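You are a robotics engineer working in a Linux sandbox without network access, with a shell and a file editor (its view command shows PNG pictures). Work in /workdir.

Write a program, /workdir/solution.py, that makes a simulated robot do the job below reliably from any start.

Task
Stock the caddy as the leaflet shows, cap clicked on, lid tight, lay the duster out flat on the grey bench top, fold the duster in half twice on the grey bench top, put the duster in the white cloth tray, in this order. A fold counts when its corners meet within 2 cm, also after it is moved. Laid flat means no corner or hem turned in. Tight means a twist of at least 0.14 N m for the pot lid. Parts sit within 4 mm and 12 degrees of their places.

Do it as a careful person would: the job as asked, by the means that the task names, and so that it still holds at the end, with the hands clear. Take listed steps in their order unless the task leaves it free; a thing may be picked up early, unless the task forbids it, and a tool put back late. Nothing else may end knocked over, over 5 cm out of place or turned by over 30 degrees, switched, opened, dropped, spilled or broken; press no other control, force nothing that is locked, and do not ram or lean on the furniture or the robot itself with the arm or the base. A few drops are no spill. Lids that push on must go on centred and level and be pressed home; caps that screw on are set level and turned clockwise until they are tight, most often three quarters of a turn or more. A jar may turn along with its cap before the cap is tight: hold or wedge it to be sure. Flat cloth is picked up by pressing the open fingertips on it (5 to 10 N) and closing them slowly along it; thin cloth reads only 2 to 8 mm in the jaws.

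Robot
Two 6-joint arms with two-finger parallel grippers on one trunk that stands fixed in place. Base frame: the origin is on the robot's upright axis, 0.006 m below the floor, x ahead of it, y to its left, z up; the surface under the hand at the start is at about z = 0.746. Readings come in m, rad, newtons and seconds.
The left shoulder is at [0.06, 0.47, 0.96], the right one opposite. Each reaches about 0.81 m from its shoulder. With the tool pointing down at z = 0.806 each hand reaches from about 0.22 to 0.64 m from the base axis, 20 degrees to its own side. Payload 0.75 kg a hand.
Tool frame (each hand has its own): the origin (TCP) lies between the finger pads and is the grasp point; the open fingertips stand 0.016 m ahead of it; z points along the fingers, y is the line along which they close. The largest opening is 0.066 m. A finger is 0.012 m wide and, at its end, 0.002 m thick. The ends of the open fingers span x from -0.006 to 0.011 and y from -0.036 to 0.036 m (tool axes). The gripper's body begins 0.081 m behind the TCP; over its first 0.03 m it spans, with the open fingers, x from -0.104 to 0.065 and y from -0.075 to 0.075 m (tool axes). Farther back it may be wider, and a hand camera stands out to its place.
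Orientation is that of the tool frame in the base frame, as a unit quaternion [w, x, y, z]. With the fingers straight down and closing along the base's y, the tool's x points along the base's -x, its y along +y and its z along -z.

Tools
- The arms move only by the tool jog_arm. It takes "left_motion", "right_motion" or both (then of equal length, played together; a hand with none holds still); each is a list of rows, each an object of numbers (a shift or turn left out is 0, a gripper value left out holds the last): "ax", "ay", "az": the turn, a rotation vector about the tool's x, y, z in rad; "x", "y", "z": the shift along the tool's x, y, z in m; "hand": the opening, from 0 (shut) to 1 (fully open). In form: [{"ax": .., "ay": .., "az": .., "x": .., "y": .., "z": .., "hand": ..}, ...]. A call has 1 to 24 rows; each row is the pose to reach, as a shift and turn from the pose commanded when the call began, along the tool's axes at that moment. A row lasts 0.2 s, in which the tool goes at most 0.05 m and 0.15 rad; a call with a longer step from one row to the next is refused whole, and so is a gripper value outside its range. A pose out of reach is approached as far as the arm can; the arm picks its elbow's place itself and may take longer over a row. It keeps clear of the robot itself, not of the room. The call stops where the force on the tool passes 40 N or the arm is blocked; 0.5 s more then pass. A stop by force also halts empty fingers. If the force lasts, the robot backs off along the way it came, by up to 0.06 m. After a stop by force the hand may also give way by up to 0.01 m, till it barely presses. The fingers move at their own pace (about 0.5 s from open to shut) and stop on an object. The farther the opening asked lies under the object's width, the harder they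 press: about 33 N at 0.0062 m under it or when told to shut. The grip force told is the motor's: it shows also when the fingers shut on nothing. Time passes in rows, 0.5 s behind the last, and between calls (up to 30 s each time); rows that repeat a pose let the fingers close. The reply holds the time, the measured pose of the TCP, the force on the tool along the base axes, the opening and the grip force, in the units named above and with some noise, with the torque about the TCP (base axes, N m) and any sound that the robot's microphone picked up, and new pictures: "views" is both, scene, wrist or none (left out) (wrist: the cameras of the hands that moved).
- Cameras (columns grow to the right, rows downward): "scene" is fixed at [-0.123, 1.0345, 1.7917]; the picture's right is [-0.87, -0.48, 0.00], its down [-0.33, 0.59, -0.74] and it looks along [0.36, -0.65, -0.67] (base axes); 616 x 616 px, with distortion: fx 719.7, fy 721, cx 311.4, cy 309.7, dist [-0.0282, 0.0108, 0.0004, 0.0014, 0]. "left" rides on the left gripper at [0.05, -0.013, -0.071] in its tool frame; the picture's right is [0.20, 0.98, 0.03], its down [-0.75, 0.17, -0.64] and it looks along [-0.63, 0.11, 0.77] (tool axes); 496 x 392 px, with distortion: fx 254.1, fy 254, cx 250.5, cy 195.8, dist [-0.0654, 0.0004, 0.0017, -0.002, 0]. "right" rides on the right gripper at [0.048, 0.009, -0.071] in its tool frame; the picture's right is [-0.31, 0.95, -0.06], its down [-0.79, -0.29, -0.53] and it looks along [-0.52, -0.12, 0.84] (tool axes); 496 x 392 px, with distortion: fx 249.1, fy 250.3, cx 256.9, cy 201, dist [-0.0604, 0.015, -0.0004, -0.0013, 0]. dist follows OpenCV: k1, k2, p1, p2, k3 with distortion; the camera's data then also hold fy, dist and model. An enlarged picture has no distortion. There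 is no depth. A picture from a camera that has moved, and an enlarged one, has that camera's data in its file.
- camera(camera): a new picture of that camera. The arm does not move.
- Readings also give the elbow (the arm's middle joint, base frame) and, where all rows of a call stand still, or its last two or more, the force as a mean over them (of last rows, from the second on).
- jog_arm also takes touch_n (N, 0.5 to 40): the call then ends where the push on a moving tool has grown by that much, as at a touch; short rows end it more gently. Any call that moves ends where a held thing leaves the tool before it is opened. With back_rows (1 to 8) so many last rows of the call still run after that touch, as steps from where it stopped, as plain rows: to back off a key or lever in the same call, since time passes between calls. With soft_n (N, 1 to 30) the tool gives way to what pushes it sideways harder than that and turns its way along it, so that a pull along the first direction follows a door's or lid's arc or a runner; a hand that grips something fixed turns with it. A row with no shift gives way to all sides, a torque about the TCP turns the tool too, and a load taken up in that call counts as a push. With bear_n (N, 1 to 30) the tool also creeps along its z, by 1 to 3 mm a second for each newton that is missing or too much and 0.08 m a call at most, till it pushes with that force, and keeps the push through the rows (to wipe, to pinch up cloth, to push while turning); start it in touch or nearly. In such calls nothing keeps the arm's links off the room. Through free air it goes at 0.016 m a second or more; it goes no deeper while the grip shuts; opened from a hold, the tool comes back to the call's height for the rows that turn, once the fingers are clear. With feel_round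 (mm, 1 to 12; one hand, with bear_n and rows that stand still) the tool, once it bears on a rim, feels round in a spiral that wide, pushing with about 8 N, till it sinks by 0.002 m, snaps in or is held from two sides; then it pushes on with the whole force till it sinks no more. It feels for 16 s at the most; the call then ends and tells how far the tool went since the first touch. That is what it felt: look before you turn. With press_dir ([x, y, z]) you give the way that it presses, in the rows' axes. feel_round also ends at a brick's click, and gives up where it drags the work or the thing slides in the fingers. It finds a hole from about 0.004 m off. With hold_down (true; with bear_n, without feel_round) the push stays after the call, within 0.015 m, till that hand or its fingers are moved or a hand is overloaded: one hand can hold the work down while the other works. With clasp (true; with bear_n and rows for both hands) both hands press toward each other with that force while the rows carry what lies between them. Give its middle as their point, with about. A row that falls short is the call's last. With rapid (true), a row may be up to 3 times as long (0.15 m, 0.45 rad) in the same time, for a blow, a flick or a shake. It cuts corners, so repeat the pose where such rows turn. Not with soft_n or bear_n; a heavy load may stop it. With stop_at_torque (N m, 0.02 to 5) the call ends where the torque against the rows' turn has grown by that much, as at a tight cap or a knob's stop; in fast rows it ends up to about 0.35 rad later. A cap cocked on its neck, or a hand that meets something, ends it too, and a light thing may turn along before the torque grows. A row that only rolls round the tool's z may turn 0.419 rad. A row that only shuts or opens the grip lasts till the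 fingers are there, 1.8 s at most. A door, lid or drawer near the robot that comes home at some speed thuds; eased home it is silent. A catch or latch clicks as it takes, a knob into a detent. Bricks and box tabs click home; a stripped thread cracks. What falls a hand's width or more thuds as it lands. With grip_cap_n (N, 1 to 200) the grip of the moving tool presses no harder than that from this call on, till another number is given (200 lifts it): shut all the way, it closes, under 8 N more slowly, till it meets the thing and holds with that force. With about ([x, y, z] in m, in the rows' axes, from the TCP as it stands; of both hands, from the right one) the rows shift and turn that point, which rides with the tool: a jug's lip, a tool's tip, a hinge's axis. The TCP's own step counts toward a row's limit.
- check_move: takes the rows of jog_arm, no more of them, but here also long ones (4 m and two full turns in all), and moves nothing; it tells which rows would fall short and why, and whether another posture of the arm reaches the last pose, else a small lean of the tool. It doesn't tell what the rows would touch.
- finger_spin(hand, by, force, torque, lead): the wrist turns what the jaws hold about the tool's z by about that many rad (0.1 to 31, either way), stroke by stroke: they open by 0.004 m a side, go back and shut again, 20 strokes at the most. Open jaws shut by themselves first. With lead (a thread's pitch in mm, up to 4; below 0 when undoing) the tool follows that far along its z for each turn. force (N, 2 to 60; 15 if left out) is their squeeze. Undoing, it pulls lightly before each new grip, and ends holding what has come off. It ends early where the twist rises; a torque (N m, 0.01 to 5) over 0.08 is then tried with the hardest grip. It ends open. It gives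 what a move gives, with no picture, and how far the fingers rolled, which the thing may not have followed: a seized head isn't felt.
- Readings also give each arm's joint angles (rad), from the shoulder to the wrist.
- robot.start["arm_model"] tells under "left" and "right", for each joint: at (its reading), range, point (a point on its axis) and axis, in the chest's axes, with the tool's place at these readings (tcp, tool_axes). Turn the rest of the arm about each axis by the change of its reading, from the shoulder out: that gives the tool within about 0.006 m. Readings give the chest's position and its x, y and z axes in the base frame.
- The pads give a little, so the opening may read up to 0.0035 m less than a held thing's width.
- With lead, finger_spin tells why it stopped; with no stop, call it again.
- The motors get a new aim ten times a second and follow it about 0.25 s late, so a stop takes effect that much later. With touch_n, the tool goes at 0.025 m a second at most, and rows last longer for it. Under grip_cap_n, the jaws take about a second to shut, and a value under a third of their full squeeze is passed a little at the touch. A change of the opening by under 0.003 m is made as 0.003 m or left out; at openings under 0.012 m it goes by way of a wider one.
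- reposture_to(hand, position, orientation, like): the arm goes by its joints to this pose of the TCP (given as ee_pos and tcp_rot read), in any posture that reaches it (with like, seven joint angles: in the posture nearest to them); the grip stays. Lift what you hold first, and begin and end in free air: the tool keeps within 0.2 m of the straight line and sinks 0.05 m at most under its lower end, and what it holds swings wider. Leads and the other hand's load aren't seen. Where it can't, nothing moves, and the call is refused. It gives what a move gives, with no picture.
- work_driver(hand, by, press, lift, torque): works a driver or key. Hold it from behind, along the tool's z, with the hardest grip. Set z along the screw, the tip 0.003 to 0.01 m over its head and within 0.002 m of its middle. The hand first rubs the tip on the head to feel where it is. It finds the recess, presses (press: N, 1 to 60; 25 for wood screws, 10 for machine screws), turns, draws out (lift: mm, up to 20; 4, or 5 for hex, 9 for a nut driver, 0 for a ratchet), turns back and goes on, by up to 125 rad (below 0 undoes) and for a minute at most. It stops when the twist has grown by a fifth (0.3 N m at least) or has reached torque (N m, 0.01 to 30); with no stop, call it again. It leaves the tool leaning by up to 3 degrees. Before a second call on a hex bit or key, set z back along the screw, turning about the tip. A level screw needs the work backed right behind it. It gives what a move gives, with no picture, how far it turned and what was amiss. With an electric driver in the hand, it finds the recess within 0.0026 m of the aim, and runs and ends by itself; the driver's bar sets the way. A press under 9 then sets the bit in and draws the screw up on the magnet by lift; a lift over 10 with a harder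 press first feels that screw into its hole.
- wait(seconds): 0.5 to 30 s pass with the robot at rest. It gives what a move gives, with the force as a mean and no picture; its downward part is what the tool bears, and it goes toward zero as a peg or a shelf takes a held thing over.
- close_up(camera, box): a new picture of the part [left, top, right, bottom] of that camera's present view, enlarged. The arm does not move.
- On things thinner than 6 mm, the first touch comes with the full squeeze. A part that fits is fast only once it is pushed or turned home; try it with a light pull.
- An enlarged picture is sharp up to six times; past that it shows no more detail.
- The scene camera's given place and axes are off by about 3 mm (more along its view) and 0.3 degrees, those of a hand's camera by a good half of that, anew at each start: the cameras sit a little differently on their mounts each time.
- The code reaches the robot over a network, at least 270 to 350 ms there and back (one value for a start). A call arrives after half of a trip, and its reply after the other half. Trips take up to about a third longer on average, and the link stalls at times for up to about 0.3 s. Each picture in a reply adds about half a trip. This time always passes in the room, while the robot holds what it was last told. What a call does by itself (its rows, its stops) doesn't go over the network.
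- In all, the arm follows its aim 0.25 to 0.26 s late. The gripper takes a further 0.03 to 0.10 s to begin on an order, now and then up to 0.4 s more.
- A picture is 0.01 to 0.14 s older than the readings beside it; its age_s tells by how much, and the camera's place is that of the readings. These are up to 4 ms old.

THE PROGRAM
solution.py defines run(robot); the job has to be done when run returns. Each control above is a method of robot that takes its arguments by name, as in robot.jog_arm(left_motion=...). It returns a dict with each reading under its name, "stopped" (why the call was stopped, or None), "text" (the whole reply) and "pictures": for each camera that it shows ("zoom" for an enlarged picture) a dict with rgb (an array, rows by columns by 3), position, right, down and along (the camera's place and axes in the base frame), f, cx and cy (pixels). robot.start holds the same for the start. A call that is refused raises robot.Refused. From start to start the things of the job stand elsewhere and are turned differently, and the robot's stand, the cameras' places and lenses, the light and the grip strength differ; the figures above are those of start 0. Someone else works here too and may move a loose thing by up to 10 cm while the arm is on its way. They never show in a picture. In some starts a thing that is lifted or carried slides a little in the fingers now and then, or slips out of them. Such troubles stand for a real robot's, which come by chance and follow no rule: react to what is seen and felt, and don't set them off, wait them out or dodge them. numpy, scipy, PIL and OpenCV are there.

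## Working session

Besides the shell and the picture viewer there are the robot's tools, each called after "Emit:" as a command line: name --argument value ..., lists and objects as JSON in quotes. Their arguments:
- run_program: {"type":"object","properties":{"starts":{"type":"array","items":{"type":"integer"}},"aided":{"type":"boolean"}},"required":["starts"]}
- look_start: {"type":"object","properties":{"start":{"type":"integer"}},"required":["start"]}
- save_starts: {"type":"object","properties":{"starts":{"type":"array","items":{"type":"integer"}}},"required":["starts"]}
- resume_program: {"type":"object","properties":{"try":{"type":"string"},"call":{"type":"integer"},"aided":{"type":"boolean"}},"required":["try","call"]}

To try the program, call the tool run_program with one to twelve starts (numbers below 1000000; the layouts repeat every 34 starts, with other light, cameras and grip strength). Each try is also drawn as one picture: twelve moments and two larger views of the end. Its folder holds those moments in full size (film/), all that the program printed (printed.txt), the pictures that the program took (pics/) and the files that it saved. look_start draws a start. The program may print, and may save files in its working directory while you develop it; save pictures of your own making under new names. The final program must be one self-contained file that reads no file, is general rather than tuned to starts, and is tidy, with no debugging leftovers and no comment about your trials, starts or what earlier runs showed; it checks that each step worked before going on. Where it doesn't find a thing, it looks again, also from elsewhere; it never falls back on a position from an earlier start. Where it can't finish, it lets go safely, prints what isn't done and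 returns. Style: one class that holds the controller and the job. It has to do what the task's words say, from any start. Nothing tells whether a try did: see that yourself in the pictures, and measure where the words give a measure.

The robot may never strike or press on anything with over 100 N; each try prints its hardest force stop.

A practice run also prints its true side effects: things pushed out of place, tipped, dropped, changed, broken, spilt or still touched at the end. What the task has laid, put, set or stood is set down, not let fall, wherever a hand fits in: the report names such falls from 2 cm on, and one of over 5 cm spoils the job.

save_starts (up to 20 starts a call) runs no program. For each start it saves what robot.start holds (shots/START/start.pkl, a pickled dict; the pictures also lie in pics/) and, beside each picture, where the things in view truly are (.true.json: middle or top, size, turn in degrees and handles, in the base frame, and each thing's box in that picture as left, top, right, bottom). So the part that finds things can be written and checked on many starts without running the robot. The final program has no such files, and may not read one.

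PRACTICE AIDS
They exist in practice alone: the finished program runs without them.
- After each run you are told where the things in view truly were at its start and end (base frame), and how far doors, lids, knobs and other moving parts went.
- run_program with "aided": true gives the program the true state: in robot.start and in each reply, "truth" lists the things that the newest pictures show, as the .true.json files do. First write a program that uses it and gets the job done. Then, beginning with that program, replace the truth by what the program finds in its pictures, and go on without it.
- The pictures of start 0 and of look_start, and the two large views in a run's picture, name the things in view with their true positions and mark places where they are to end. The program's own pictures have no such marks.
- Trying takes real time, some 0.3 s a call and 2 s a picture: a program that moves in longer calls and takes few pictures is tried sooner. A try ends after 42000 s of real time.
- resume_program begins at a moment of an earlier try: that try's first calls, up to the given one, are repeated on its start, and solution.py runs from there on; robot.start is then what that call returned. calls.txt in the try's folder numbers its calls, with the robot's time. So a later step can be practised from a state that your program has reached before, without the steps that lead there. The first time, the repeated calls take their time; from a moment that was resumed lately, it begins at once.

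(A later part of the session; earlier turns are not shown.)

Emit:
resume_program --try "042_start17" --call 462 --aided true

```text
start 17: the program ran to its end; ended at 986 s after 48 calls; force stops 0; side effects: none; picture: runs/062_start17/film.png
truly, at the start (base frame, m): care caddy middle [0.447, 0.421, 0.752], turned -176.0 degrees; spray can middle [0.344, 0.3, 0.787], turned -62.0 degrees; grease pot middle [0.417, 0.064, 0.763], turned -90.0 degrees; oil bottle middle [0.582, 0.212, 0.787], turned -16.0 degrees; wire brush middle [0.379, -0.407, 0.75], turned -100.0 degrees; brass rod middle [0.337, -0.397, 0.753], turned -137.0 degrees; polishing stone middle [0.29, -0.384, 0.749], turned -136.0 degrees; can cap middle [0.518, 0.177, 0.75], turned -3.0 degrees; pot lid middle [0.34, -0.014, 0.743], turned 128.0 degrees; duster middle [0.508, -0.099, 0.755], its own corners [[0.42, -0.053, 0.737], [0.438, -0.172, 0.737], [0.585, -0.078, 0.737], [0.544, 0.025, 0.737]], 28% lying open; grey bench top top [0.559, -0.054, 0.737], turned -87.0 degrees; white cloth tray top [0.609, -0.384, 0.741], turned -95.0 degrees; cloth tray middle [0.609, -0.384, 0.749], turned -95.0 degrees; tool rest middle [0.337, -0.456, 0.743], turned -137.0 degrees
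truly, at the end (base frame, m): care caddy middle [0.447, 0.422, 0.752], turned -177.0 degrees; spray can middle [0.511, 0.407, 0.794], turned -41.0 degrees; grease pot middle [0.389, 0.399, 0.77], turned 146.0 degrees; oil bottle middle [0.453, 0.404, 0.794], turned 2.0 degrees; wire brush middle [0.509, 0.456, 0.799], turned -177.0 degrees; brass rod middle [0.45, 0.453, 0.799], turned 21.0 degrees; polishing stone middle [0.386, 0.45, 0.794], turned 93.0 degrees; can cap middle [0.511, 0.407, 0.838], turned 19.0 degrees; pot lid middle [0.389, 0.399, 0.793], turned -70.0 degrees; duster middle [0.406, -0.061, 0.743], its own corners [[0.32, 0.002, 0.737], [0.336, -0.011, 0.737], [0.352, 0.036, 0.737], [0.346, 0.037, 0.739]], 27% lying open; grey bench top top [0.559, -0.054, 0.737], turned -87.0 degrees; white cloth tray top [0.609, -0.384, 0.741], turned -95.0 degrees; cloth tray middle [0.609, -0.384, 0.749], turned -95.0 degrees; tool rest middle [0.337, -0.456, 0.743], turned -137.0 degrees
```

```bash
cd /workdir && C=6 W=320 tmp/g.sh 062; grep ' aim ' runs/062*/notes.txt
```

```text
VARIANT o2=.0,s2=0.
[465 894.0] cloth area 0.97 sides [352. 269. 351. 270.] dent 11 | (0.98, 10) [[273, 161, 4], [278, -187, 2], [549, -181, 0], [539, 171, 0]] 
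[465 894.0] hem 4.0349 -1.0 [0.28 0.15] 0.4355 [ 0.29 -0.19] 0.7814 [True, True]
[473 912.1] pinch left 0.036 4.5 0.0021 [ 1.8 -3.1 -3.6] [-0.48 -1.66  3.92] [312.35 120.19] lean 0.0
[473 912.1] pinch right 0.036 4.5 0.0023 [ 2.2  3.9 -3.5] [-0.23  1.48  3.36] [ 320.47 -148.63] lean 0.0
[474 912.1]    SNAP pinched [[309, 124, 0], [307, -157, 3], [548, -182, 0], [537, 172, 0]] [0.0021, 0.0023] [3, 3]
[478 921.1]    span 0.2894 [ 7.2 -5.9  1.1] [ 6.4  4.5 -0.3]
[479 921.1]    SNAP hanging [[470, 139, 293], [458, -145, 285], [464, -178, 52], [476, 171, 59]] [0.0021, 0.0023] [298, 297]
[482 929.3] cloth hem [0.49] [ 641.56  171.28  640.92 -182.72  368.92 -182.23  369.56  171.77] [[532, 136, 83], [517, -141, 76], [364, -179, 0], [368, 171, 1]]
[483 929.3]  SNAP 
[484 929.3]  SNAP 
[486 936.0]    SNAP down [[397, 143, 1], [383, -158, 4], [364, -179, 0], [371, 173, 1]] [0.0021, 0.0023] [4, 4]
[492 950.2] cloth area 0.492 sides [356. 134. 358. 134.] dent 4 | (0.51, 17) [[369, 167, 4], [357, -185, 6], [347, -186, 0], [360, 169, 1]] ('GAP', [9, 11, 352, 355, 353, 354])
[498 964.0] pinch right 0.066 11.0 0.0029 [4.3 5.  7.3] [2.93 0.64 4.78] [429.1  -18.43] lean 0.28
[499 964.0]    SNAP pinched [[352, 125, 4], [356, -156, 6], [350, -168, 0], [356, 143, 1]] [0.0657, 0.0029] [312, 4]
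[502 970.3]    SNAP over [[350, 105, 38], [362, 105, 38], [377, 118, 8], [378, 125, 8]] [0.0657, 0.0029] [312, 187]
[504 976.4]    SNAP laid [[317, 3, 0], [332, -10, 0], [348, 37, 0], [342, 38, 2]] [0.0657, 0.0029] [312, 10]
[509 984.7] cloth area 0.256 sides [204. 130. 174. 147.] dent 32 | (0.27, 27) [[316, 4, 0], [332, -9, 0], [348, 38, 0], [343, 39, 2]] ('GAP', [44, 49, 20, 5, 46, 49])
[510 984.7]    SNAP end [[316, 4, 0], [332, -9, 0], [348, 38, 0], [343, 39, 2]] [0.0657, 0.0657] [312, 294]
[468 903.0] aim left [-0.81  1.58] 1.0
[469 903.0] aim right [ 0.56 -0.87] 1.0
[494 955.0] aim right [ 1.84 -6.74] 0.9972
```

View /workdir/tmp/o.png

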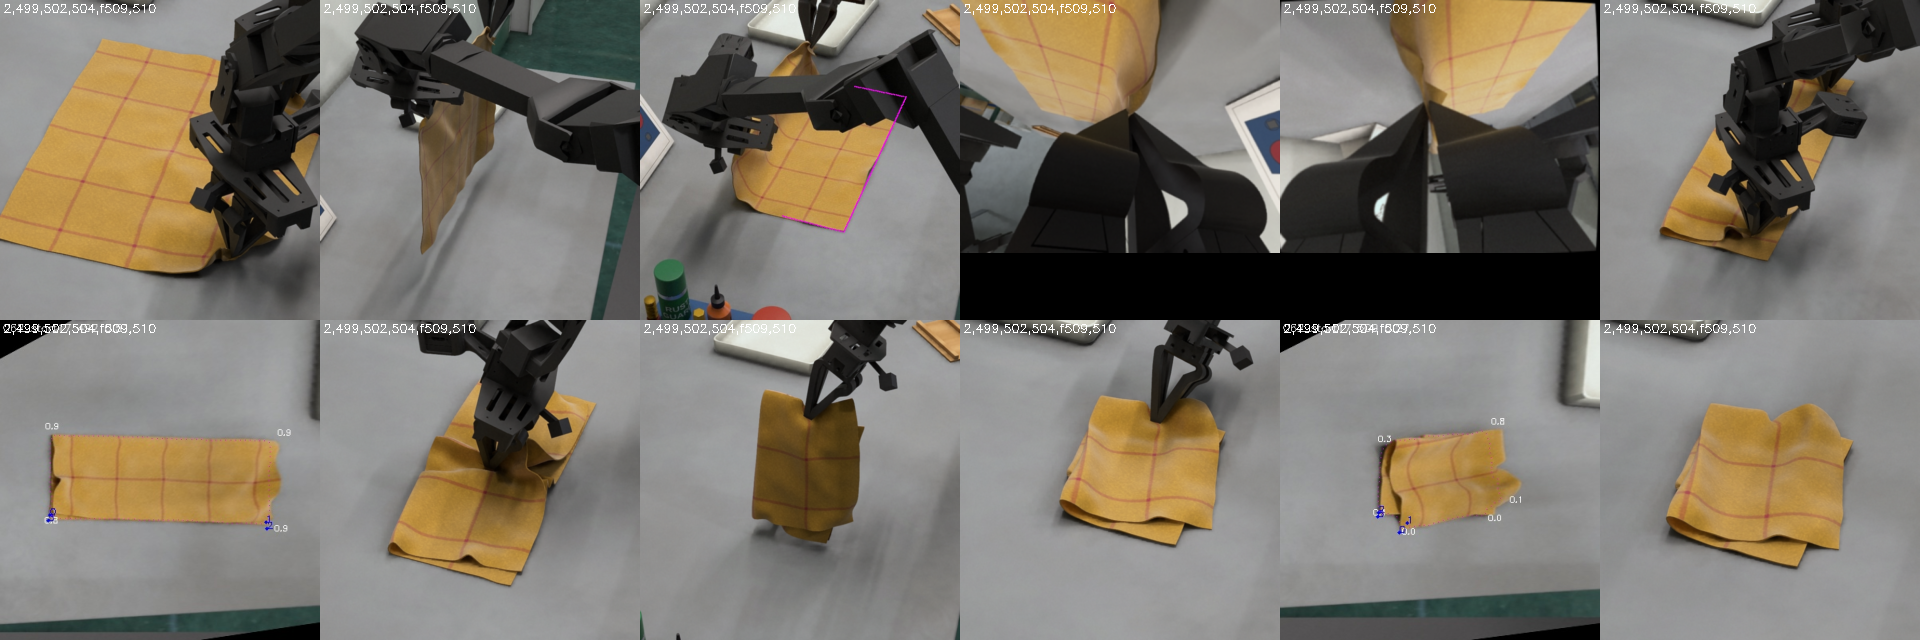

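```bash
cd /workdir && cat > tmp/d.py <<'EOF'
from dev.util import *
from scipy.spatial.distance import cdist
j=state('062_start17','fold1');del j.place['caddy']
for n in SEATS: j.place.pop(n,None)
for phi in (45,30,15):
  for x0,y0 in ((.28,-.13),(.31,-.13),(.34,-.13),(.31,-.16),(.31,-.19),(.31,-.08)):
    a=np.radians(phi);opts={}
    for h,c,s in (('left',[x0,y0],-1),('right',[x0+.134,y0],1)):
        o=np.array([s*np.sin(a),-np.cos(a),0]);tip=np.r_[c,j.level];outer=tip+[-s*(.005+.012*(45-phi)/45),.005,0];inner=outer-.04*o
        opts[h]=[]
        for flip,lean in itertools.product((-1,1),np.arange(-6,7)*.14):
            R=pointing_down(bearing(o)+flip*np.pi/2,lean);T=[pose(R,p)@pose(np.eye(3),-TIPS) for p in (inner,(inner+outer)/2)]
            mv=pose(about_z(-np.pi/2),[.3,0,0])@pose(np.eye(3),[-x0-.067,-y0,0])
            e=[j.ease(h,t,.02,()) for t in T+[mv@t for t in T]]
            if None not in e: opts[h].append((np.mean(e)-.6*abs(lean),flip,lean,carry(T[0],hand_points(0.)),np.ptp([j.posture(h,t) for t in (T[0],mv@T[0])],axis=0).max()))
    P=[(round(l[0]+r[0],2),int(1e3*cdist(l[3],r[3]).min()),l[1],round(l[2],2),r[1],round(r[2],2),round(max(l[4],r[4]),1)) for l in opts['left'] for r in opts['right']]
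    print(phi,x0,y0,[(o[1],round(float(o[2]),2)) for o in opts['left']],'|',[tuple(map(float,p)) for p in sorted([p for p in P if p[1]>16])[::-1][:3]])
EOF
python tmp/d.py
```

```text
45 0.28 -0.13 [(-1, -0.28), (-1, -0.14), (1, 0.28), (1, 0.42), (1, 0.56), (1, 0.7)] | []
45 0.31 -0.13 [(-1, -0.7), (-1, -0.56), (-1, -0.42), (-1, -0.28), (1, 0.28), (1, 0.42), (1, 0.56), (1, 0.7), (1, 0.84)] | [(0.99, 20.0, 1.0, 0.84, 1.0, 0.0, 4.1), (0.9, 23.0, 1.0, 0.84, 1.0, -0.14, 4.1), (0.9, 17.0, 1.0, 0.84, 1.0, 0.14, 4.1)]
45 0.34 -0.13 [(-1, -0.7), (-1, -0.56), (-1, -0.42), (-1, -0.28), (1, 0.42), (1, 0.56), (1, 0.7), (1, 0.84)] | [(0.98, 20.0, 1.0, 0.84, 1.0, 0.0, 4.0), (0.88, 17.0, 1.0, 0.84, 1.0, 0.14, 4.0), (0.8, 23.0, 1.0, 0.84, 1.0, -0.14, 4.0)]
45 0.31 -0.16 [(-1, -0.7), (-1, -0.56), (-1, -0.42), (1, 0.42), (1, 0.56), (1, 0.7), (1, 0.84)] | [(1.03, 20.0, 1.0, 0.84, 1.0, 0.0, 3.8), (0.94, 23.0, 1.0, 0.84, 1.0, -0.14, 3.8), (0.93, 17.0, 1.0, 0.84, 1.0, 0.14, 3.8)]
45 0.31 -0.19 [(-1, -0.7), (-1, -0.56), (1, 0.7), (1, 0.84)] | [(1.03, 20.0, 1.0, 0.84, 1.0, 0.0, 3.6), (0.94, 23.0, 1.0, 0.84, 1.0, -0.14, 3.6), (0.93, 17.0, 1.0, 0.84, 1.0, 0.14, 3.6)]
45 0.31 -0.08 [(-1, -0.7), (-1, -0.56), (-1, -0.42), (-1, -0.28), (-1, -0.14), (-1, 0.0), (1, 0.0), (1, 0.14), (1, 0.28), (1, 0.42), (1, 0.56), (1, 0.7), (1, 0.84)] | [(0.93, 20.0, 1.0, 0.84, 1.0, 0.0, 4.6), (0.85, 17.0, 1.0, 0.84, 1.0, 0.14, 4.6), (0.56, 23.0, 1.0, 0.84, 1.0, -0.14, 4.6)]
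30 0.28 -0.13 [(1, 0.28), (1, 0.42), (1, 0.56)] | [(1.18, 17.0, 1.0, 0.42, 1.0, -0.28, 2.6), (1.13, 23.0, 1.0, 0.56, 1.0, -0.14, 3.1), (1.01, 29.0, 1.0, 0.56, 1.0, -0.28, 3.1)]
30 0.31 -0.13 [(-1, -0.42), (-1, -0.28), (1, 0.28), (1, 0.42), (1, 0.56), (1, 0.7), (1, 0.84)] | [(1.18, 23.0, 1.0, 0.56, 1.0, -0.14, 3.0), (1.16, 26.0, 1.0, 0.7, 1.0, 0.0, 3.5), (1.06, 36.0, 1.0, 0.7, 1.0, -0.14, 3.5)]
30 0.34 -0.13 [(-1, -0.7), (-1, -0.56), (-1, -0.42), (1, 0.42), (1, 0.56), (1, 0.7), (1, 0.84)] | [(1.18, 22.0, -1.0, -0.7, 1.0, 0.0, 2.8), (1.16, 26.0, 1.0, 0.7, 1.0, 0.0, 3.4), (1.04, 23.0, 1.0, 0.56, 1.0, -0.14, 2.9)]
30 0.31 -0.16 [(-1, -0.42), (1, 0.56), (1, 0.7), (1, 0.84)] | [(1.13, 26.0, 1.0, 0.7, 1.0, 0.0, 3.4), (1.09, 23.0, 1.0, 0.56, 1.0, -0.14, 2.9), (1.04, 36.0, 1.0, 0.7, 1.0, -0.14, 3.4)]
30 0.31 -0.19 [(1, 0.84)] | [(0.65, 42.0, 1.0, 0.84, 1.0, 0.0, 3.7), (0.56, 48.0, 1.0, 0.84, 1.0, -0.14, 3.7), (0.55, 32.0, 1.0, 0.84, 1.0, 0.14, 3.7)]
30 0.31 -0.08 [(-1, -0.42), (-1, -0.28), (-1, -0.14), (-1, 0.0), (1, 0.0), (1, 0.14), (1, 0.28), (1, 0.42), (1, 0.56), (1, 0.7), (1, 0.84)] | [(1.12, 26.0, 1.0, 0.7, 1.0, 0.0, 3.8), (0.91, 42.0, 1.0, 0.84, 1.0, 0.0, 4.4), (0.84, 32.0, 1.0, 0.84, 1.0, 0.14, 4.4)]
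15 0.28 -0.13 [(1, 0.28), (1, 0.42), (1, 0.56)] | [(1.29, 17.0, 1.0, 0.42, 1.0, 0.0, 2.7), (1.21, 30.0, 1.0, 0.42, 1.0, -0.14, 2.7), (1.15, 18.0, 1.0, 0.28, 1.0, -0.14, 2.3)]
15 0.31 -0.13 [(-1, -0.28), (1, 0.42), (1, 0.56), (1, 0.7)] | [(1.23, 17.0, 1.0, 0.42, 1.0, 0.0, 2.6), (1.2, 21.0, 1.0, 0.56, 1.0, 0.0, 3.1), (1.13, 30.0, 1.0, 0.42, 1.0, -0.14, 2.6)]
15 0.34 -0.13 [(-1, -0.7), (-1, -0.56), (-1, -0.42), (1, 0.42), (1, 0.56), (1, 0.7), (1, 0.84)] | [(1.13, 21.0, 1.0, 0.56, 1.0, 0.0, 3.1), (1.1, 17.0, -1.0, -0.56, 1.0, 0.0, 3.2), (1.07, 41.0, 1.0, 0.7, 1.0, 0.0, 3.6)]
15 0.31 -0.16 [] | []
15 0.31 -0.19 [] | []
15 0.31 -0.08 [(-1, -0.28), (-1, -0.14), (-1, 0.0), (1, 0.0), (1, 0.14), (1, 0.28), (1, 0.42), (1, 0.56), (1, 0.7)] | [(1.33, 17.0, 1.0, 0.42, 1.0, 0.0, 2.7), (1.2, 21.0, 1.0, 0.56, 1.0, 0.0, 3.3), (1.06, 41.0, 1.0, 0.7, 1.0, 0.0, 3.9)]
```

```bash
cd /workdir && cat > /tmp/e4.py <<'EOF'
from dev.ed import *
F='src/70_cloth.py'
s=open(F).read()
a=s.index('    def lay_down(');b=s.index('    def find_tray(')
open('tmp/middle_fold.txt','w').write(s[a:b])
s=s[:a]+'''    def swivel(self, rim, frame, goal):
        """Slide and turn the folded duster on the bench with both hands, so that a frame on it comes to a goal."""
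        moves, stances = [between(frame, goal, part) @ inverse(frame) for part in (0.5, 1.0)], {}
        for hand in HANDS:
            spot = carry(frame, -0.11 * SENSE[hand] * np.sign(frame[1, 0]) * EX)
            options = [self.stance(hand, spot, heading(way), moves) for way in np.arange(4) * np.pi / 4]
            if not any(options):
                raise RuntimeError("the duster is out of reach")
            stances[hand] = max(filter(None, options), key=lambda option: option[0])[1]
        self.take_aim(stances, rim)
        self.place["duster"] = goal
        self.rub(stances, frame, goal, 0.03, 3.0)

    def fold(self, rim, size, site):
        """Hang the duster by its near end, lay the far half down the other way up and the near half back over it.

        The loose edges come to lie at about the given site.
        """
        frame, stances, outward = self.frame_of(rim, site[:3, 0]), {}, {}
        box = carry(inverse(frame), rim_box(rim))
        for hand in HANDS:
            diagonal = np.array([-1.0, -SENSE[hand], 0.0])
            way = unit(diagonal * [1, V.get("slant", 1), 0])
            spot = box[(box @ diagonal).argmax()] - diagonal * [V.get("ia", 0.0055), V.get("ib", 0.0055), 0] - V.get("w", 0.036) / 2 * way
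            outward[hand] = frame[:3, :3] @ way
            stances[hand] = self.stance(hand, carry(frame, spot), outward[hand], [pose(np.eye(3), -0.022 * outward[hand])], frame)
        if not all(stances.values()):
            raise RuntimeError("the duster's corners are out of reach")
        drop = size[0] - HEM_INSET
        span = self.hang(rim, {hand: stance[1] for hand, stance in stances.items()}, outward, -1, site, drop)
        self.sweep([self.hem_poses(site, span, back, height, 1, -0.15) for back, height in [
            (-0.075, drop + 0.04), (-0.015, drop - 0.017), (0.065, drop - 0.082), (drop - 0.1, 0.09)]], 0.016)
        rim = even_ring(box_corners(size)[3::-1]) + [size[0] / 2, 0, 0.002]
        lying = rim[:, 0] < 0.1
        edges = [(rim[lying], unit(np.roll(rim, -1, 0) - np.roll(rim, 1, 0))[lying], "cloth")]
        views = [self.look("scene", carry(site, box_corners((0.25, size[1] + 0.1, 0))))]
        site, shares, _ = fit_pose(views, lambda eye: edges, site, [0, 0, 0.05, 0.02, 0.015, 0], (0.04, 0.025, 0.012, 0.006))
        self.draw(views[0], lambda eye: edges, site, 'cloth'); self.note('cloth hem', shares, carry(site, box_corners(size * EY)[:2])[:, :2].ravel() * 1000, self.own())  #D
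        self.lay_hem(site, span, [(0.66 * drop, 0.11, 1), (0.1, 0.1, 1), (0.06, 0.08, 0.85, 0.18)])
        self.place["duster"] = shifted(site, size[0] / 4 * site[:3, 0])

'''+s[b:]
open(F,'w').write(s)
put(F,'rub','''    def rub(self, stances, frame, goal, width, force):
        """Draw and turn the fingertips, and the cloth under them, along the bench as a frame goes to a goal."""
        step = six_of(inverse(frame) @ goal)
        parts = np.r_[0, 0, self.eased(max(length(step[3:]) / 0.014, length(step[:3]) / 0.09))]
        self.touch_down(stances, width)
        self.press([{hand: between(frame, goal, part) @ inverse(frame) @ tips for hand, tips in stances.items()}
                    for part in parts], width, force)
        self.sweep([self.raised({hand: self.tips(hand) for hand in stances}, 0.07)], touching=False)
''')
put(F,'press','''    def press(self, rows, widths, force):
        """Take the fingertips through rows of stances and openings while they bear on the bench."""
        aims = {}
        for hand in rows[0]:
            path = [self.posture(hand, stances[hand] @ pose(np.eye(3), -TIPS)) for stances in rows]
            aims[hand] = self.lead(hand, path) + [self.strain(hand, q, force * ramp(i, -1, 1)) for i, q in enumerate(path)]
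        self.play(aims, dict.fromkeys(aims, widths))
''')
sub(F,'self.press(stances, widths, force, self.raised(stances, 0.0, outward), widths / 2)','self.press([self.raised(stances, 0.0, outward, width / 2) for width in widths], widths, force)')
sub(F,'self.press(stances, [0.0, 0.0], force)','self.press([stances] * 2, 0.0, force)')
sub(F,'self.press(self.raised(stances, 0.004), [0.0, 0.0], 0.0)','self.press([self.raised(stances, 0.004)] * 2, 0.0, 0.0)')
sub(F,'self.rub({hand: tips}, pose(np.eye(3), move), 0.012, 3.0)','self.rub({hand: tips}, tips, shifted(tips, move), 0.012, 3.0)')
sub(F,"[side * (DUSTER_SIZE[0] / 2 - HEM_INSET - back), -SENSE","[-side * (V.get('inset', HEM_INSET) + back), -SENSE")
sub(F,'self.corner_hold(hand, stances[hand], outward[hand], side, part, twist)','self.corner_hold(hand, stances[hand], outward[hand], side * site[:3, 0], part, twist)')
sub(F,'self.corner_hold(hand, np.eye(4), outward[hand], side, hanging)','self.corner_hold(hand, np.eye(4), outward[hand], side * self.site[:3, 0], hanging)')
put(F,'corner_hold','''    @staticmethod
    def corner_hold(hand, tips, outward, way, hanging, twist=0.0):
        """The orientation of a hand that has pinched a corner along its diagonal, as the duster lies (0) or hangs (1).

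        The hem leads along a way.  A twist above zero tightens the hem, one below zero the duster's side.
        """
        aside = -SENSE[hand] * np.sign(way[0]) * np.cross(UP, way)
        diagonal = unit((1 - twist) * way + (1 + twist) * V.get("slant", 1) * aside)
        return (turn((hanging * np.pi / 2 + max(twist, 0.0)) * np.cross(way, UP))
                @ turn(hanging * np.pi / 2 * np.cross(UP, diagonal)) @ swing(outward, diagonal) @ tips[:3, :3])
''')
put(F,'hang','''    def hang(self, rim, stances, outward, side, site, drop):
        """Lift the duster by two corners and stretch the hem between them; gives the span of the hands."""
        self.hem, ways = (stances, outward, side), {hand: V.get("ov", 1.2) * way for hand, way in outward.items()}
        self.pinch(self.raised(self.take_aim(stances, rim), 0.0, ways, -V.get("w", 0.036) / 2), V.get("w", 0.036), V.get("fh", 4.5), ways)
        self.snap('pinched', self.tips('left')[:3, 3] - 0.04 * EY, (0.2, 0.2, 0.02))  #D
        span, reached = self.span() - 0.01, 0.0
        self.place["duster"] = self.site
        self.sweep([self.raised({hand: self.tips(hand) for hand in HANDS}, 0.08),
                    self.hem_poses(site, span, 0.14, drop + 0.06, 1, -0.15)], 0.025)
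        while span < 0.4 and self.span() > reached + 0.009:
            self.check_hold(HANDS)
            span, reached = span + 0.018, self.span()
            self.sweep([self.hem_poses(site, span, 0.14, drop + 0.06, 1, -0.15)])
        self.note('   span', self.span(), self.force('left'), self.force('right'))  #D
        self.snap('hanging', self.site[:3, 3], (0.2, 0.3, drop + 0.07))  #D
        return self.span()
''')
sub(F,'self.lay_hem(self.site, self.hang(rim, *grips), [','''site = shifted(self.site, grips[2] * DUSTER_SIZE[0] / 2 * self.site[:3, 0])
                self.lay_hem(site, self.hang(rim, *grips, site, DUSTER_SIZE[0] - HEM_INSET), [''')
sub(F,"self.snap('down', self.site[:3, 3], (0.25, 0.36, 0.02))","self.snap('down', site[:3, 3], (0.2, span + 0.1, 0.02))")
EOF
python /tmp/e4.py; cat > tmp/w3.py <<'EOF'
STATE='/workdir/runs/062_start17/state_488_fold1.pkl'
def experiment(j):
    V.update(next_variant())
    rim=j.see_duster()
    j.swivel(rim,j.frame_of(rim,EY),pose(about_z(.2),[.44,.035,j.level]));j.mark('turned')
    j.fold(j.see_duster(),np.array([.354,.136,0]),pose(np.eye(3),[.29,0,j.level]))
    j.see_duster();j.snap('end',j.place['duster'][:3,3],(.2,.2,.02));j.mark('fold2')
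EOF
ls runs/062*/state*; echo "slant=.7,w=.042,fh=7.,ia=.008,ib=.005,inset=.036" > tmp/queue.txt; python build.py tmp/w3.py
```

```text
runs/062_start17/state_488_fold1.pkl
runs/062_start17/state_510_fold2.pkl
```

Emit:
resume_program --try "062_start17" --call 488 --aided true

```text
start 17: the program ran to its end; ended at 991 s after 19 calls; force stops 0; side effects: none; picture: runs/063_start17/film.png
truly, at the start (base frame, m): care caddy middle [0.447, 0.421, 0.752], turned -176.0 degrees; spray can middle [0.344, 0.3, 0.787], turned -62.0 degrees; grease pot middle [0.417, 0.064, 0.763], turned -90.0 degrees; oil bottle middle [0.582, 0.212, 0.787], turned -16.0 degrees; wire brush middle [0.379, -0.407, 0.75], turned -100.0 degrees; brass rod middle [0.337, -0.397, 0.753], turned -137.0 degrees; polishing stone middle [0.29, -0.384, 0.749], turned -136.0 degrees; can cap middle [0.518, 0.177, 0.75], turned -3.0 degrees; pot lid middle [0.34, -0.014, 0.743], turned 128.0 degrees; duster middle [0.508, -0.099, 0.755], its own corners [[0.42, -0.053, 0.737], [0.438, -0.172, 0.737], [0.585, -0.078, 0.737], [0.544, 0.025, 0.737]], 28% lying open; grey bench top top [0.559, -0.054, 0.737], turned -87.0 degrees; white cloth tray top [0.609, -0.384, 0.741], turned -95.0 degrees; cloth tray middle [0.609, -0.384, 0.749], turned -95.0 degrees; tool rest middle [0.337, -0.456, 0.743], turned -137.0 degrees
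truly, at the end (base frame, m): care caddy middle [0.447, 0.422, 0.752], turned -177.0 degrees; spray can middle [0.511, 0.407, 0.794], turned -41.0 degrees; grease pot middle [0.389, 0.399, 0.77], turned 146.0 degrees; oil bottle middle [0.453, 0.404, 0.794], turned 2.0 degrees; wire brush middle [0.509, 0.456, 0.799], turned -177.0 degrees; brass rod middle [0.45, 0.453, 0.799], turned 21.0 degrees; polishing stone middle [0.386, 0.45, 0.794], turned 93.0 degrees; can cap middle [0.511, 0.407, 0.838], turned 19.0 degrees; pot lid middle [0.389, 0.399, 0.793], turned -70.0 degrees; duster middle [0.443, 0.036, 0.739], its own corners [[0.599, 0.136, 0.741], [0.258, 0.048, 0.743], [0.254, 0.057, 0.737], [0.598, 0.145, 0.738]], 51% lying open; grey bench top top [0.559, -0.054, 0.737], turned -87.0 degrees; white cloth tray top [0.609, -0.384, 0.741], turned -95.0 degrees; tool rest middle [0.337, -0.456, 0.743], turned -137.0 degrees
~~^^^^^^^^^^^^^^^^^^^^^^^^^^^^^^^^^^^^^^^^^^^^^^^^^^^^^^^^^^^^^^^^^^^^^^^^
  File "solution.py", line 2294, in fold
    span = self.hang(rim, {hand: stance[1] for hand, stance in stances.items()}, outward, -1, site, drop)
  File "solution.py", line 2205, in hang
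    self.pinch(self.raised(self.take_aim(stances, rim), 0.0, ways, -V.get("w", 0.036) / 2), V.get("w", 0.036), V.get("fh", 4.5), ways)
                           ~~~~~~~~~~~~~^^^^^^^^^^^^^^
  File "solution.py", line 2079, in take_aim
    raise RuntimeError("the duster is not where it was")
RuntimeError: the duster is not where it was
```

```bash
cd /workdir && C=4 W=400 tmp/g.sh 063; grep ' aim \|MARK' runs/063*/notes.txt
```

```text
VARIANT slant=.7,w=.042,fh=7.,ia=.008,ib=.005,inset=.036
[492 950.2] cloth area 0.493 sides [356. 135. 357. 134.] dent 4 | (0.51, 17) [[369, 167, 4], [357, -185, 6], [347, -186, 0], [360, 169, 1]] ('GAP', [9, 11, 352, 355, 353, 354])
[504 981.0] cloth area 0.496 sides [355. 137. 358. 134.] dent 4 | (0.51, 16) [[596, 136, 4], [255, 50, 6], [251, 59, 0], [595, 145, 1]] ('GAP', [9, 11, 351, 354, 353, 353])
[507 990.2] Traceback (most recent call last):
  File "solution.py", line 2506, in run
    try: experiment(job)
         ~~~~~~~~~~^^^^^
  File "solution.py", line 2522, in experiment
    j.fold(j.see_duster(),np.array([.354,.136,0]),pose(np.eye(3),[.29,0,j.level]))
    ~~~~~~^^^^^^^^^^^^^^^^^^^^^^^^^^^^^^^^^^^^^^^^^^^^^^^^^^^^^^^^^^^^^^^^^^^^^^^^
  File "solution.py", line 2294, in fold
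    span = self.hang(rim, {hand: stance[1] for hand, stance in stances.items()}, outward, -1, site, drop)
  File "solution.py", line 2205, in hang
    self.pinch(self.raised(self.take_aim(stances, rim), 0.0, ways, -V.get("w", 0.036) / 2), V.get("w", 0.036), V.get("fh", 4.5), ways)
                           ~~~~~~~~~~~~~^^^^^^^^^^^^^^
  File "solution.py", line 2079, in take_aim
    raise RuntimeError("the duster is not where it was")
RuntimeError: the duster is not where it was

[495 960.0] aim left [-0.73  1.12] 1.0
[496 960.0] aim right [1.18 0.36] 1.0
[500 971.5] MARK turned real 39 cpu 2
[507 990.2] aim left [-0.96 -1.7 ] 0.0
```

View /workdir/tmp/o.png

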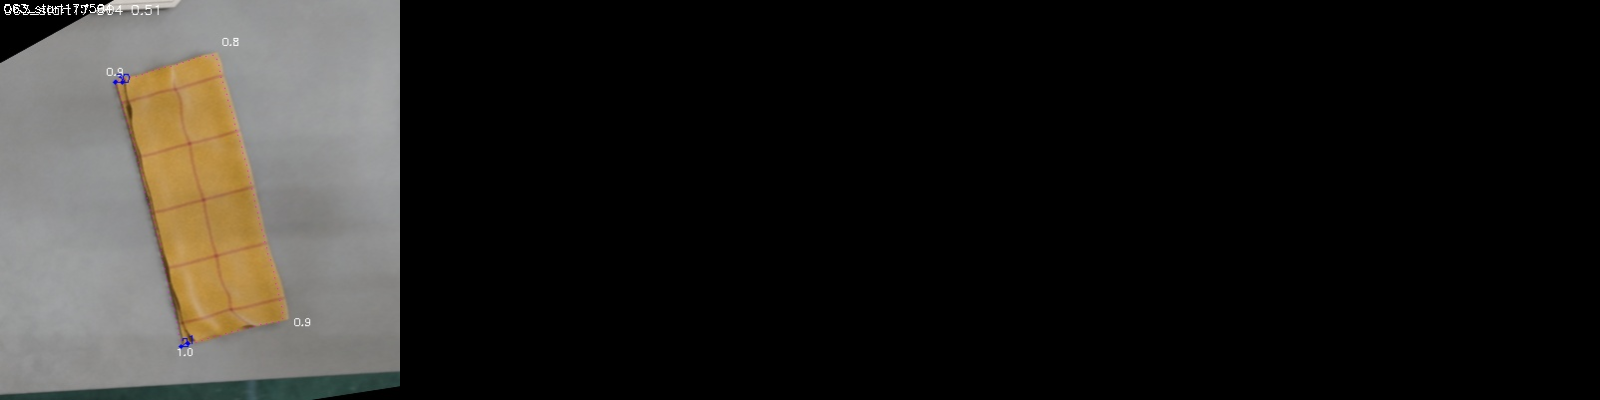

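```bash
cd /workdir && python - <<'EOF'
from dev.ed import *
sub('70_cloth.py','self.hover_over(stances, 0.13, OPENING)','self.hover_over(self.raised(stances, 0.03, {hand: tips[:3, 2] for hand, tips in stances.items()}, -0.1), OPENING)')
put('70_cloth.py','hover_over','''    def hover_over(self, stances, width):
        goals = {hand: self.posture(hand, self.within_reach(hand, tips[:3, :3], tips[:3, 3])) for hand, tips in stances.items()}
        if len(goals) == 1:
            return self.travel(*goals.popitem(), width)
        self.follow({hand: self.route(hand, q) for hand, q in goals.items()}, dict.fromkeys(goals, width))
''')
EOF
python build.py tmp/w3.py
```

```text
(no output)
```

Emit:
resume_program --try "062_start17" --call 488 --aided true

```text
start 17: the program ran to its end; ended at 1019 s after 33 calls; force stops 0; side effects: polishing cloth is still touched; picture: runs/064_start17/film.png
truly, at the start (base frame, m): care caddy middle [0.447, 0.421, 0.752], turned -176.0 degrees; spray can middle [0.344, 0.3, 0.787], turned -62.0 degrees; grease pot middle [0.417, 0.064, 0.763], turned -90.0 degrees; oil bottle middle [0.582, 0.212, 0.787], turned -16.0 degrees; wire brush middle [0.379, -0.407, 0.75], turned -100.0 degrees; brass rod middle [0.337, -0.397, 0.753], turned -137.0 degrees; polishing stone middle [0.29, -0.384, 0.749], turned -136.0 degrees; can cap middle [0.518, 0.177, 0.75], turned -3.0 degrees; pot lid middle [0.34, -0.014, 0.743], turned 128.0 degrees; duster middle [0.508, -0.099, 0.755], its own corners [[0.42, -0.053, 0.737], [0.438, -0.172, 0.737], [0.585, -0.078, 0.737], [0.544, 0.025, 0.737]], 28% lying open; grey bench top top [0.559, -0.054, 0.737], turned -87.0 degrees; white cloth tray top [0.609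, -0.384, 0.741], turned -95.0 degrees; cloth tray middle [0.609, -0.384, 0.749], turned -95.0 degrees; tool rest middle [0.337, -0.456, 0.743], turned -137.0 degrees
truly, at the end (base frame, m): care caddy middle [0.447, 0.422, 0.752], turned -177.0 degrees; spray can middle [0.511, 0.407, 0.794], turned -41.0 degrees; grease pot middle [0.389, 0.399, 0.77], turned 146.0 degrees; oil bottle middle [0.453, 0.404, 0.794], turned 2.0 degrees; wire brush middle [0.509, 0.456, 0.799], turned -177.0 degrees; brass rod middle [0.45, 0.453, 0.799], turned 21.0 degrees; polishing stone middle [0.386, 0.45, 0.794], turned 93.0 degrees; can cap middle [0.511, 0.407, 0.838], turned 19.0 degrees; pot lid middle [0.389, 0.399, 0.793], turned -70.0 degrees; duster middle [0.443, 0.008, 0.76], its own corners [[0.317, 0.071, 0.737], [0.543, 0.037, 0.827], [0.534, 0.056, 0.816], [0.277, 0.058, 0.737]], 38% lying open; white cloth tray top [0.609, -0.384, 0.741], turned -95.0 degrees; leaflet middle [0.776, 0.287, 0.869], turned -87.0 degrees; cloth tray middle [0.609, -0.384, 0.749], turned -95.0 degrees
11, 1), (0.1, 0.1, 1), (0.06, 0.08, 0.85, 0.18)])
    ~~~~~~~~~~~~^^^^^^^^^^^^^^^^^^^^^^^^^^^^^^^^^^^^^^^^^^^^^^^^^^^^^^^^^^^^^^^^^^^^^^^^^^^^^^^
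  File "solution.py", line 2221, in lay_hem
    self.sweep([self.hem_poses(site, span, *stop) for stop in stops], 0.016)
    ~~~~~~~~~~^^^^^^^^^^^^^^^^^^^^^^^^^^^^^^^^^^^^^^^^^^^^^^^^^^^^^^^^^^^^^^
  File "solution.py", line 2012, in sweep
    self.follow(paths, widths, touching)
    ~~~~~~~~~~~^^^^^^^^^^^^^^^^^^^^^^^^^
  File "solution.py", line 844, in follow
    raise RuntimeError("a way leads out of reach")
RuntimeError: a way leads out of reach
```

```bash
cd /workdir && C=4 W=400 tmp/g.sh 064; grep ' aim \|MARK' runs/064*/notes.txt
```

```text
VARIANT slant=.7,w=.042,fh=7.,ia=.008,ib=.005,inset=.036
[492 950.3] cloth area 0.493 sides [356. 135. 358. 134.] dent 4 | (0.51, 17) [[369, 167, 4], [357, -185, 6], [347, -186, 0], [360, 169, 1]] ('GAP', [9, 11, 352, 355, 353, 354])
[504 981.1] cloth area 0.495 sides [355. 137. 356. 134.] dent 3 | (0.51, 16) [[597, 133, 5], [255, 51, 6], [251, 59, 0], [596, 142, 1]] ('GAP', [9, 10, 351, 354, 353, 352])
[512 999.0] pinch left 0.042 7.0 0.0023 [-0.1 -1.5  4. ] [-2.79 -3.77  6.33] [303.05  37.  ] lean 0.7
[512 999.0] pinch right 0.042 7.0 0.0059 [4.7 5.7 9.6] [0.52 3.73 6.78] [319.77 -34.6 ] lean 0.7
[513 999.0]    SNAP pinched [[594, 134, 5], [292, 30, 8], [289, 47, 0], [594, 142, 1]] [0.0023, 0.0059] [6, 6]
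[517 1008.3]    span 0.0933 [ 7.4 -8.3  0.6] [ 4.7  7.9 -0.4]
[518 1008.3]    SNAP hanging [[446, 102, 70], [449, 40, 382], [441, 60, 369], [451, 87, 53]] [0.0023, 0.0017] [378, 377]
[521 1018.7] cloth hem [0.34] [293.14  43.04 383.35 -58.74] [[314, 73, 0], [539, 37, 90], [531, 56, 79], [274, 60, 0]]
[521 1018.7] Traceback (most recent call last):
  File "solution.py", line 2505, in run
    try: experiment(job)
         ~~~~~~~~~~^^^^^
  File "solution.py", line 2521, in experiment
    j.fold(j.see_duster(),np.array([.354,.136,0]),pose(np.eye(3),[.29,0,j.level]))
    ~~~~~~^^^^^^^^^^^^^^^^^^^^^^^^^^^^^^^^^^^^^^^^^^^^^^^^^^^^^^^^^^^^^^^^^^^^^^^^
  File "solution.py", line 2302, in fold
    self.lay_hem(site, span, [(0.66 * drop, 0.11, 1), (0.1, 0.1, 1), (0.06, 0.08, 0.85, 0.18)])
    ~~~~~~~~~~~~^^^^^^^^^^^^^^^^^^^^^^^^^^^^^^^^^^^^^^^^^^^^^^^^^^^^^^^^^^^^^^^^^^^^^^^^^^^^^^^
  File "solution.py", line 2221, in lay_hem
    self.sweep([self.hem_poses(site, span, *stop) for stop in stops], 0.016)
    ~~~~~~~~~~^^^^^^^^^^^^^^^^^^^^^^^^^^^^^^^^^^^^^^^^^^^^^^^^^^^^^^^^^^^^^^
  File "solution.py", line 2012, in sweep
    self.follow(paths, widths, touching)
    ~~~~~~~~~~~^^^^^^^^^^^^^^^^^^^^^^^^^
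  File "solution.py", line 844, in follow
    raise RuntimeError("a way leads out of reach")
RuntimeError: a way leads out of reach

[495 960.0] aim left [-0.97  1.33] 1.0
[496 960.0] aim right [1.17 0.49] 1.0
[500 971.6] MARK turned real 45 cpu 2
[507 990.3] aim left [-2.67 -0.15] 1.0
[508 990.3] aim right [-3.98  0.25] 0.9929
```

View /workdir/tmp/o.png

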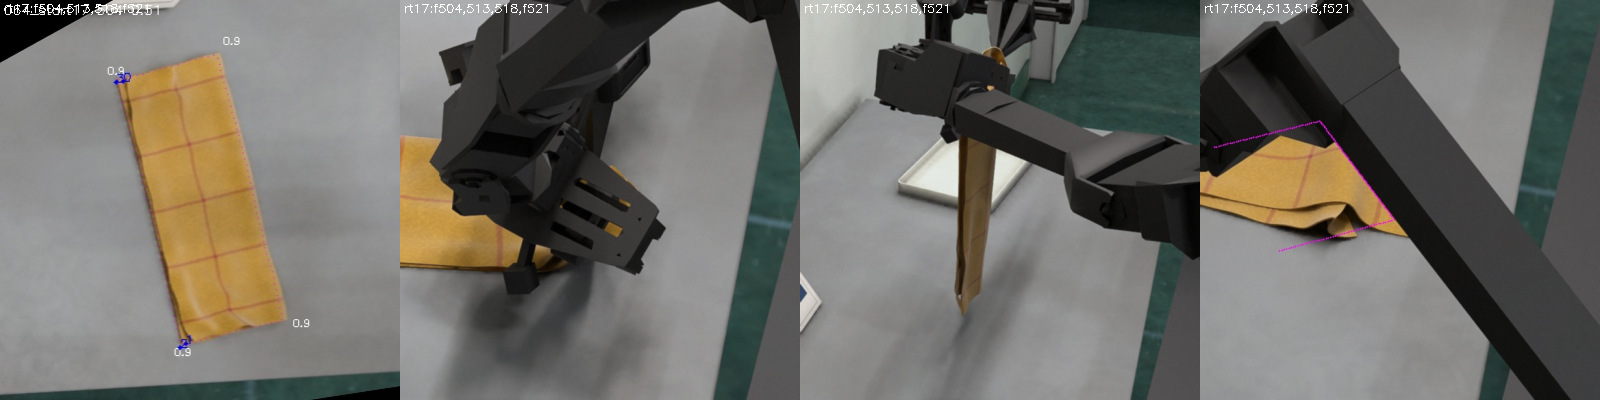

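```bash
cd /workdir && cat > tmp/w4.py <<'EOF'
STATE='/workdir/runs/062_start17/state_488_fold1.pkl'
def track(self, rim, frame):
    local = carry(inverse(frame), rim) + 0.002 * UP
    behind = local[:, 0] < -0.02
    edges = [(local[behind], unit(np.roll(local, -3, 0) - np.roll(local, 3, 0))[behind], "cloth")]
    view = self.look("scene", carry(frame, 1.3 * local))
    moved = fit_pose([view], lambda eye: edges, frame, [0, 0, 0.02, 0.008, 0.008, 0], (0.016, 0.01, 0.006))[0]
    self.draw(view, lambda eye: edges, moved, 'cloth'); self.note('cloth moved', six_of(inverse(frame) @ moved)[2:5] * 1000, self.own())
    return moved
def smooth(self, corner, outward):
    stances = self.either_stance(corner - V.get("a", 0.054) * outward, outward, [pose(np.eye(3), 0.025 * outward)])
    ways, widths = dict.fromkeys(stances, outward), np.r_[0, np.linspace(0, V.get("W", 0.044), 8)]
    self.hover_over(self.raised(stances, 0.07, ways, -0.018), 0.0)
    self.sweep([self.raised(stances, V.get("h", 0.014), ways, -0.018)], 0.015)
    self.sweep([self.raised(stances, V.get("h", 0.014), ways, -0.002), self.raised(stances, 0.006)], 0.008)
    stances=self.raised(stances,.004)
    self.stroke(stances, widths, 3.0, ways);self.snap('opened', corner)
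    self.stroke(stances, widths[::-1], V.get("f2", 6.0), ways);self.snap('shut', corner)
    self.stroke(stances, widths, 3.0, ways)
    self.sweep([self.raised(stances, 0.08, ways, widths[-1] / 2)], touching=False)
def experiment(j):
    V.update(next_variant())
    rim=j.see_duster()
    j.swivel(rim,j.frame_of(rim,EY),pose(about_z(-.04),[.425,.0,j.level]));j.mark('turned')
    rim=j.see_duster();F=j.frame_of(rim,EX);box=rim_box(rim);R=F[:3,:3]
    C=lambda sx,sy: box[((box-F[:3,3])@R@[sx,sy,0]).argmax()]
    # crease fin
    out=-R[:,1];fin=V.get('fin',.022)
    r=j.stance('right',C(1,-1)-.02*R[:,0]-fin*out,out,[pose(np.eye(3),.017*out)])[1]
    r=j.take_aim({'right':r},rim);j.pinch(r,fin+.01,5.,{'right':out});j.snap('fin',C(1,-1));j.look('right');j.note(' SNAP ')
    lean=np.arccos(-r['right'][2,2]);r0=swing(r['right'][:3,2],-UP)@r['right'][:3,:3]
    def Rr(t): return turn((.7+.4*np.sin(np.pi*t))*np.cross(UP,out))@turn(-(1-t)*.3*R[:,1])@about_z(np.pi*t)@r0
    rs=pose(Rr(0),r['right'][:3,3]+.006*UP);j.sweep([{'right':rs}])
    o,o2=R@unit([1,1,0]),R@unit([-1,1,0]);w=V['w'];sp=C(1,1)-R@[.008,.005,0]-w*o
    l=j.stance('left',sp,o,[pose(np.eye(3),w/2*o)])[1]
    j.follow({'left':j.route('left',j.posture('left',j.within_reach('left',l[:3,:3],l[:3,3]-.08*l[:3,2]+.02*UP)))},{'left':w})
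    j.pinch({'left':l},w,V['f'],{'left':1.1*o});j.snap('pinched',C(1,1));j.look('left');j.note(' SNAP ')
    M=track(j,rim,F)@inverse(F);M=np.eye(4)
    le=pose(turn(.3*np.cross(UP,o2))@about_z(-np.pi/2)@swing(l[:3,2],-UP)@l[:3,:3],C(-1,1)-R@[-.008,.005,0]-w*o2+.012*UP)
    re=C(-1,-1)+.02*R[:,0]-fin*out+.014*UP
    def arc(a):
        t=(1-np.cos(a))/2;up=.09*np.sin(a)*UP
        return {'left':shifted(between(l,le,t),up),'right':pose(Rr(a/np.pi),rs[:3,3]+t*(re-rs[:3,3])+up)}
    A=np.linspace(.25,np.pi,12)
    j.sweep([arc(a) for a in A[:6]],.014);j.snap('mid',F[:3,3],(.3,.2,.1))
    j.sweep([arc(a) for a in A[6:]],.014);j.snap('down',F[:3,3]-.1*EX,(.2,.2,.02))
    j.play({h:[j.aim[h]]*3 for h in HANDS},dict.fromkeys(HANDS,.02));ends=arc(np.pi);ways={'left':o2,'right':out}
    j.sweep([j.raised(ends,.004,ways,.03),j.raised(ends,.07,ways,.04)],.012,touching=False)
    j.place['duster']=shifted(F,-.09*EX);box=rim_box(j.see_duster());c=box[(box@o2).argmax()];j.snap('ear',c);j.mark('ear')
    smooth(j,c,o2)
    j.see_duster();j.snap('end',j.place['duster'][:3,3],(.2,.2,.02));j.mark('fold2')
EOF
echo "w=.04,f=7." > tmp/queue.txt; python build.py tmp/w4.py
```

```text
(no output)
```

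Emit:
resume_program --try "062_start17" --call 488 --aided true

```text
start 17: the program ran to its end; ended at 990 s after 19 calls; force stops 0; side effects: none; picture: runs/065_start17/film.png
truly, at the start (base frame, m): care caddy middle [0.447, 0.421, 0.752], turned -176.0 degrees; spray can middle [0.344, 0.3, 0.787], turned -62.0 degrees; grease pot middle [0.417, 0.064, 0.763], turned -90.0 degrees; oil bottle middle [0.582, 0.212, 0.787], turned -16.0 degrees; wire brush middle [0.379, -0.407, 0.75], turned -100.0 degrees; brass rod middle [0.337, -0.397, 0.753], turned -137.0 degrees; polishing stone middle [0.29, -0.384, 0.749], turned -136.0 degrees; can cap middle [0.518, 0.177, 0.75], turned -3.0 degrees; pot lid middle [0.34, -0.014, 0.743], turned 128.0 degrees; duster middle [0.508, -0.099, 0.755], its own corners [[0.42, -0.053, 0.737], [0.438, -0.172, 0.737], [0.585, -0.078, 0.737], [0.544, 0.025, 0.737]], 28% lying open; grey bench top top [0.559, -0.054, 0.737], turned -87.0 degrees; white cloth tray top [0.609, -0.384, 0.741], turned -95.0 degrees; cloth tray middle [0.609, -0.384, 0.749], turned -95.0 degrees; tool rest middle [0.337, -0.456, 0.743], turned -137.0 degrees
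truly, at the end (base frame, m): care caddy middle [0.447, 0.422, 0.752], turned -177.0 degrees; spray can middle [0.511, 0.407, 0.794], turned -41.0 degrees; grease pot middle [0.389, 0.399, 0.77], turned 146.0 degrees; oil bottle middle [0.453, 0.404, 0.794], turned 2.0 degrees; wire brush middle [0.509, 0.456, 0.799], turned -177.0 degrees; brass rod middle [0.45, 0.453, 0.799], turned 21.0 degrees; polishing stone middle [0.386, 0.45, 0.794], turned 93.0 degrees; can cap middle [0.511, 0.407, 0.838], turned 19.0 degrees; pot lid middle [0.389, 0.399, 0.793], turned -70.0 degrees; duster middle [0.431, 0.007, 0.739], its own corners [[0.608, 0.062, 0.742], [0.257, 0.068, 0.743], [0.255, 0.078, 0.737], [0.61, 0.071, 0.738]], 51% lying open; grey bench top top [0.559, -0.054, 0.737], turned -87.0 degrees; white cloth tray top [0.609, -0.384, 0.741], turned -95.0 degrees; cloth tray middle [0.609, -0.384, 0.749], turned -95.0 degrees; leaflet middle [0.776, 0.287, 0.869], turned -87.0 degrees
^^^^
  File "solution.py", line 2099, in pinch
    self.touch_down(self.raised(empty, 0.0, outward, width / 2), width)
    ~~~~~~~~~~~~~~~^^^^^^^^^^^^^^^^^^^^^^^^^^^^^^^^^^^^^^^^^^^^^^^^^^^^
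  File "solution.py", line 2084, in touch_down
    self.sweep([self.raised(stances, 0.002)], 0.008)
    ~~~~~~~~~~^^^^^^^^^^^^^^^^^^^^^^^^^^^^^^^^^^^^^^
  File "solution.py", line 2012, in sweep
    self.follow(paths, widths, touching)
    ~~~~~~~~~~~^^^^^^^^^^^^^^^^^^^^^^^^^
  File "solution.py", line 844, in follow
    raise RuntimeError("a way leads out of reach")
RuntimeError: a way leads out of reach
```

```bash
cd /workdir && R=$(ls runs | tail -1); echo $R; C=5 W=380 tmp/g.sh $R; grep ' aim \|MARK' runs/$R/notes.txt
```

```text
065_start17
VARIANT w=.04,f=7.
[492 950.2] cloth area 0.493 sides [356. 135. 358. 134.] dent 4 | (0.51, 17) [[369, 167, 4], [357, -185, 6], [347, -186, 0], [360, 169, 1]] ('GAP', [9, 11, 352, 355, 353, 354])
[504 981.2] cloth area 0.498 sides [358. 135. 355. 136.] dent 5 | (0.51, 17) [[605, 62, 5], [254, 70, 6], [252, 80, 0], [607, 71, 1]] ('GAP', [10, 11, 351, 355, 353, 353])
[507 989.9] Traceback (most recent call last):
  File "solution.py", line 2505, in run
    try: experiment(job)
         ~~~~~~~~~~^^^^^
  File "solution.py", line 2545, in experiment
    r=j.take_aim({'right':r},rim);j.pinch(r,fin+.01,5.,{'right':out});j.snap('fin',C(1,-1));j.look('right');j.note(' SNAP ')
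                                  ~~~~~~~^^^^^^^^^^^^^^^^^^^^^^^^^^^^
  File "solution.py", line 2099, in pinch
    self.touch_down(self.raised(empty, 0.0, outward, width / 2), width)
    ~~~~~~~~~~~~~~~^^^^^^^^^^^^^^^^^^^^^^^^^^^^^^^^^^^^^^^^^^^^^^^^^^^^
  File "solution.py", line 2084, in touch_down
    self.sweep([self.raised(stances, 0.002)], 0.008)
    ~~~~~~~~~~^^^^^^^^^^^^^^^^^^^^^^^^^^^^^^^^^^^^^^
  File "solution.py", line 2012, in sweep
    self.follow(paths, widths, touching)
    ~~~~~~~~~~~^^^^^^^^^^^^^^^^^^^^^^^^^
  File "solution.py", line 844, in follow
    raise RuntimeError("a way leads out of reach")
RuntimeError: a way leads out of reach

[495 959.9] aim left [-0.88  2.57] 1.0
[496 959.9] aim right [0.96 0.53] 1.0
[500 972.3] MARK turned real 58 cpu 2
[506 987.1] aim right [ 6.1  -1.35] 1.0Traceback (most recent call last):
  File "/workdir/tmp/show.py", line 9, in <module>
    if n[0]=='f': L+=[cv2.imread(f) for f in sorted(glob.glob(f'runs/{run}/fit_{int(n[1:]):03d}_*'))]
       ~^^^
IndexError: string index out of range
```

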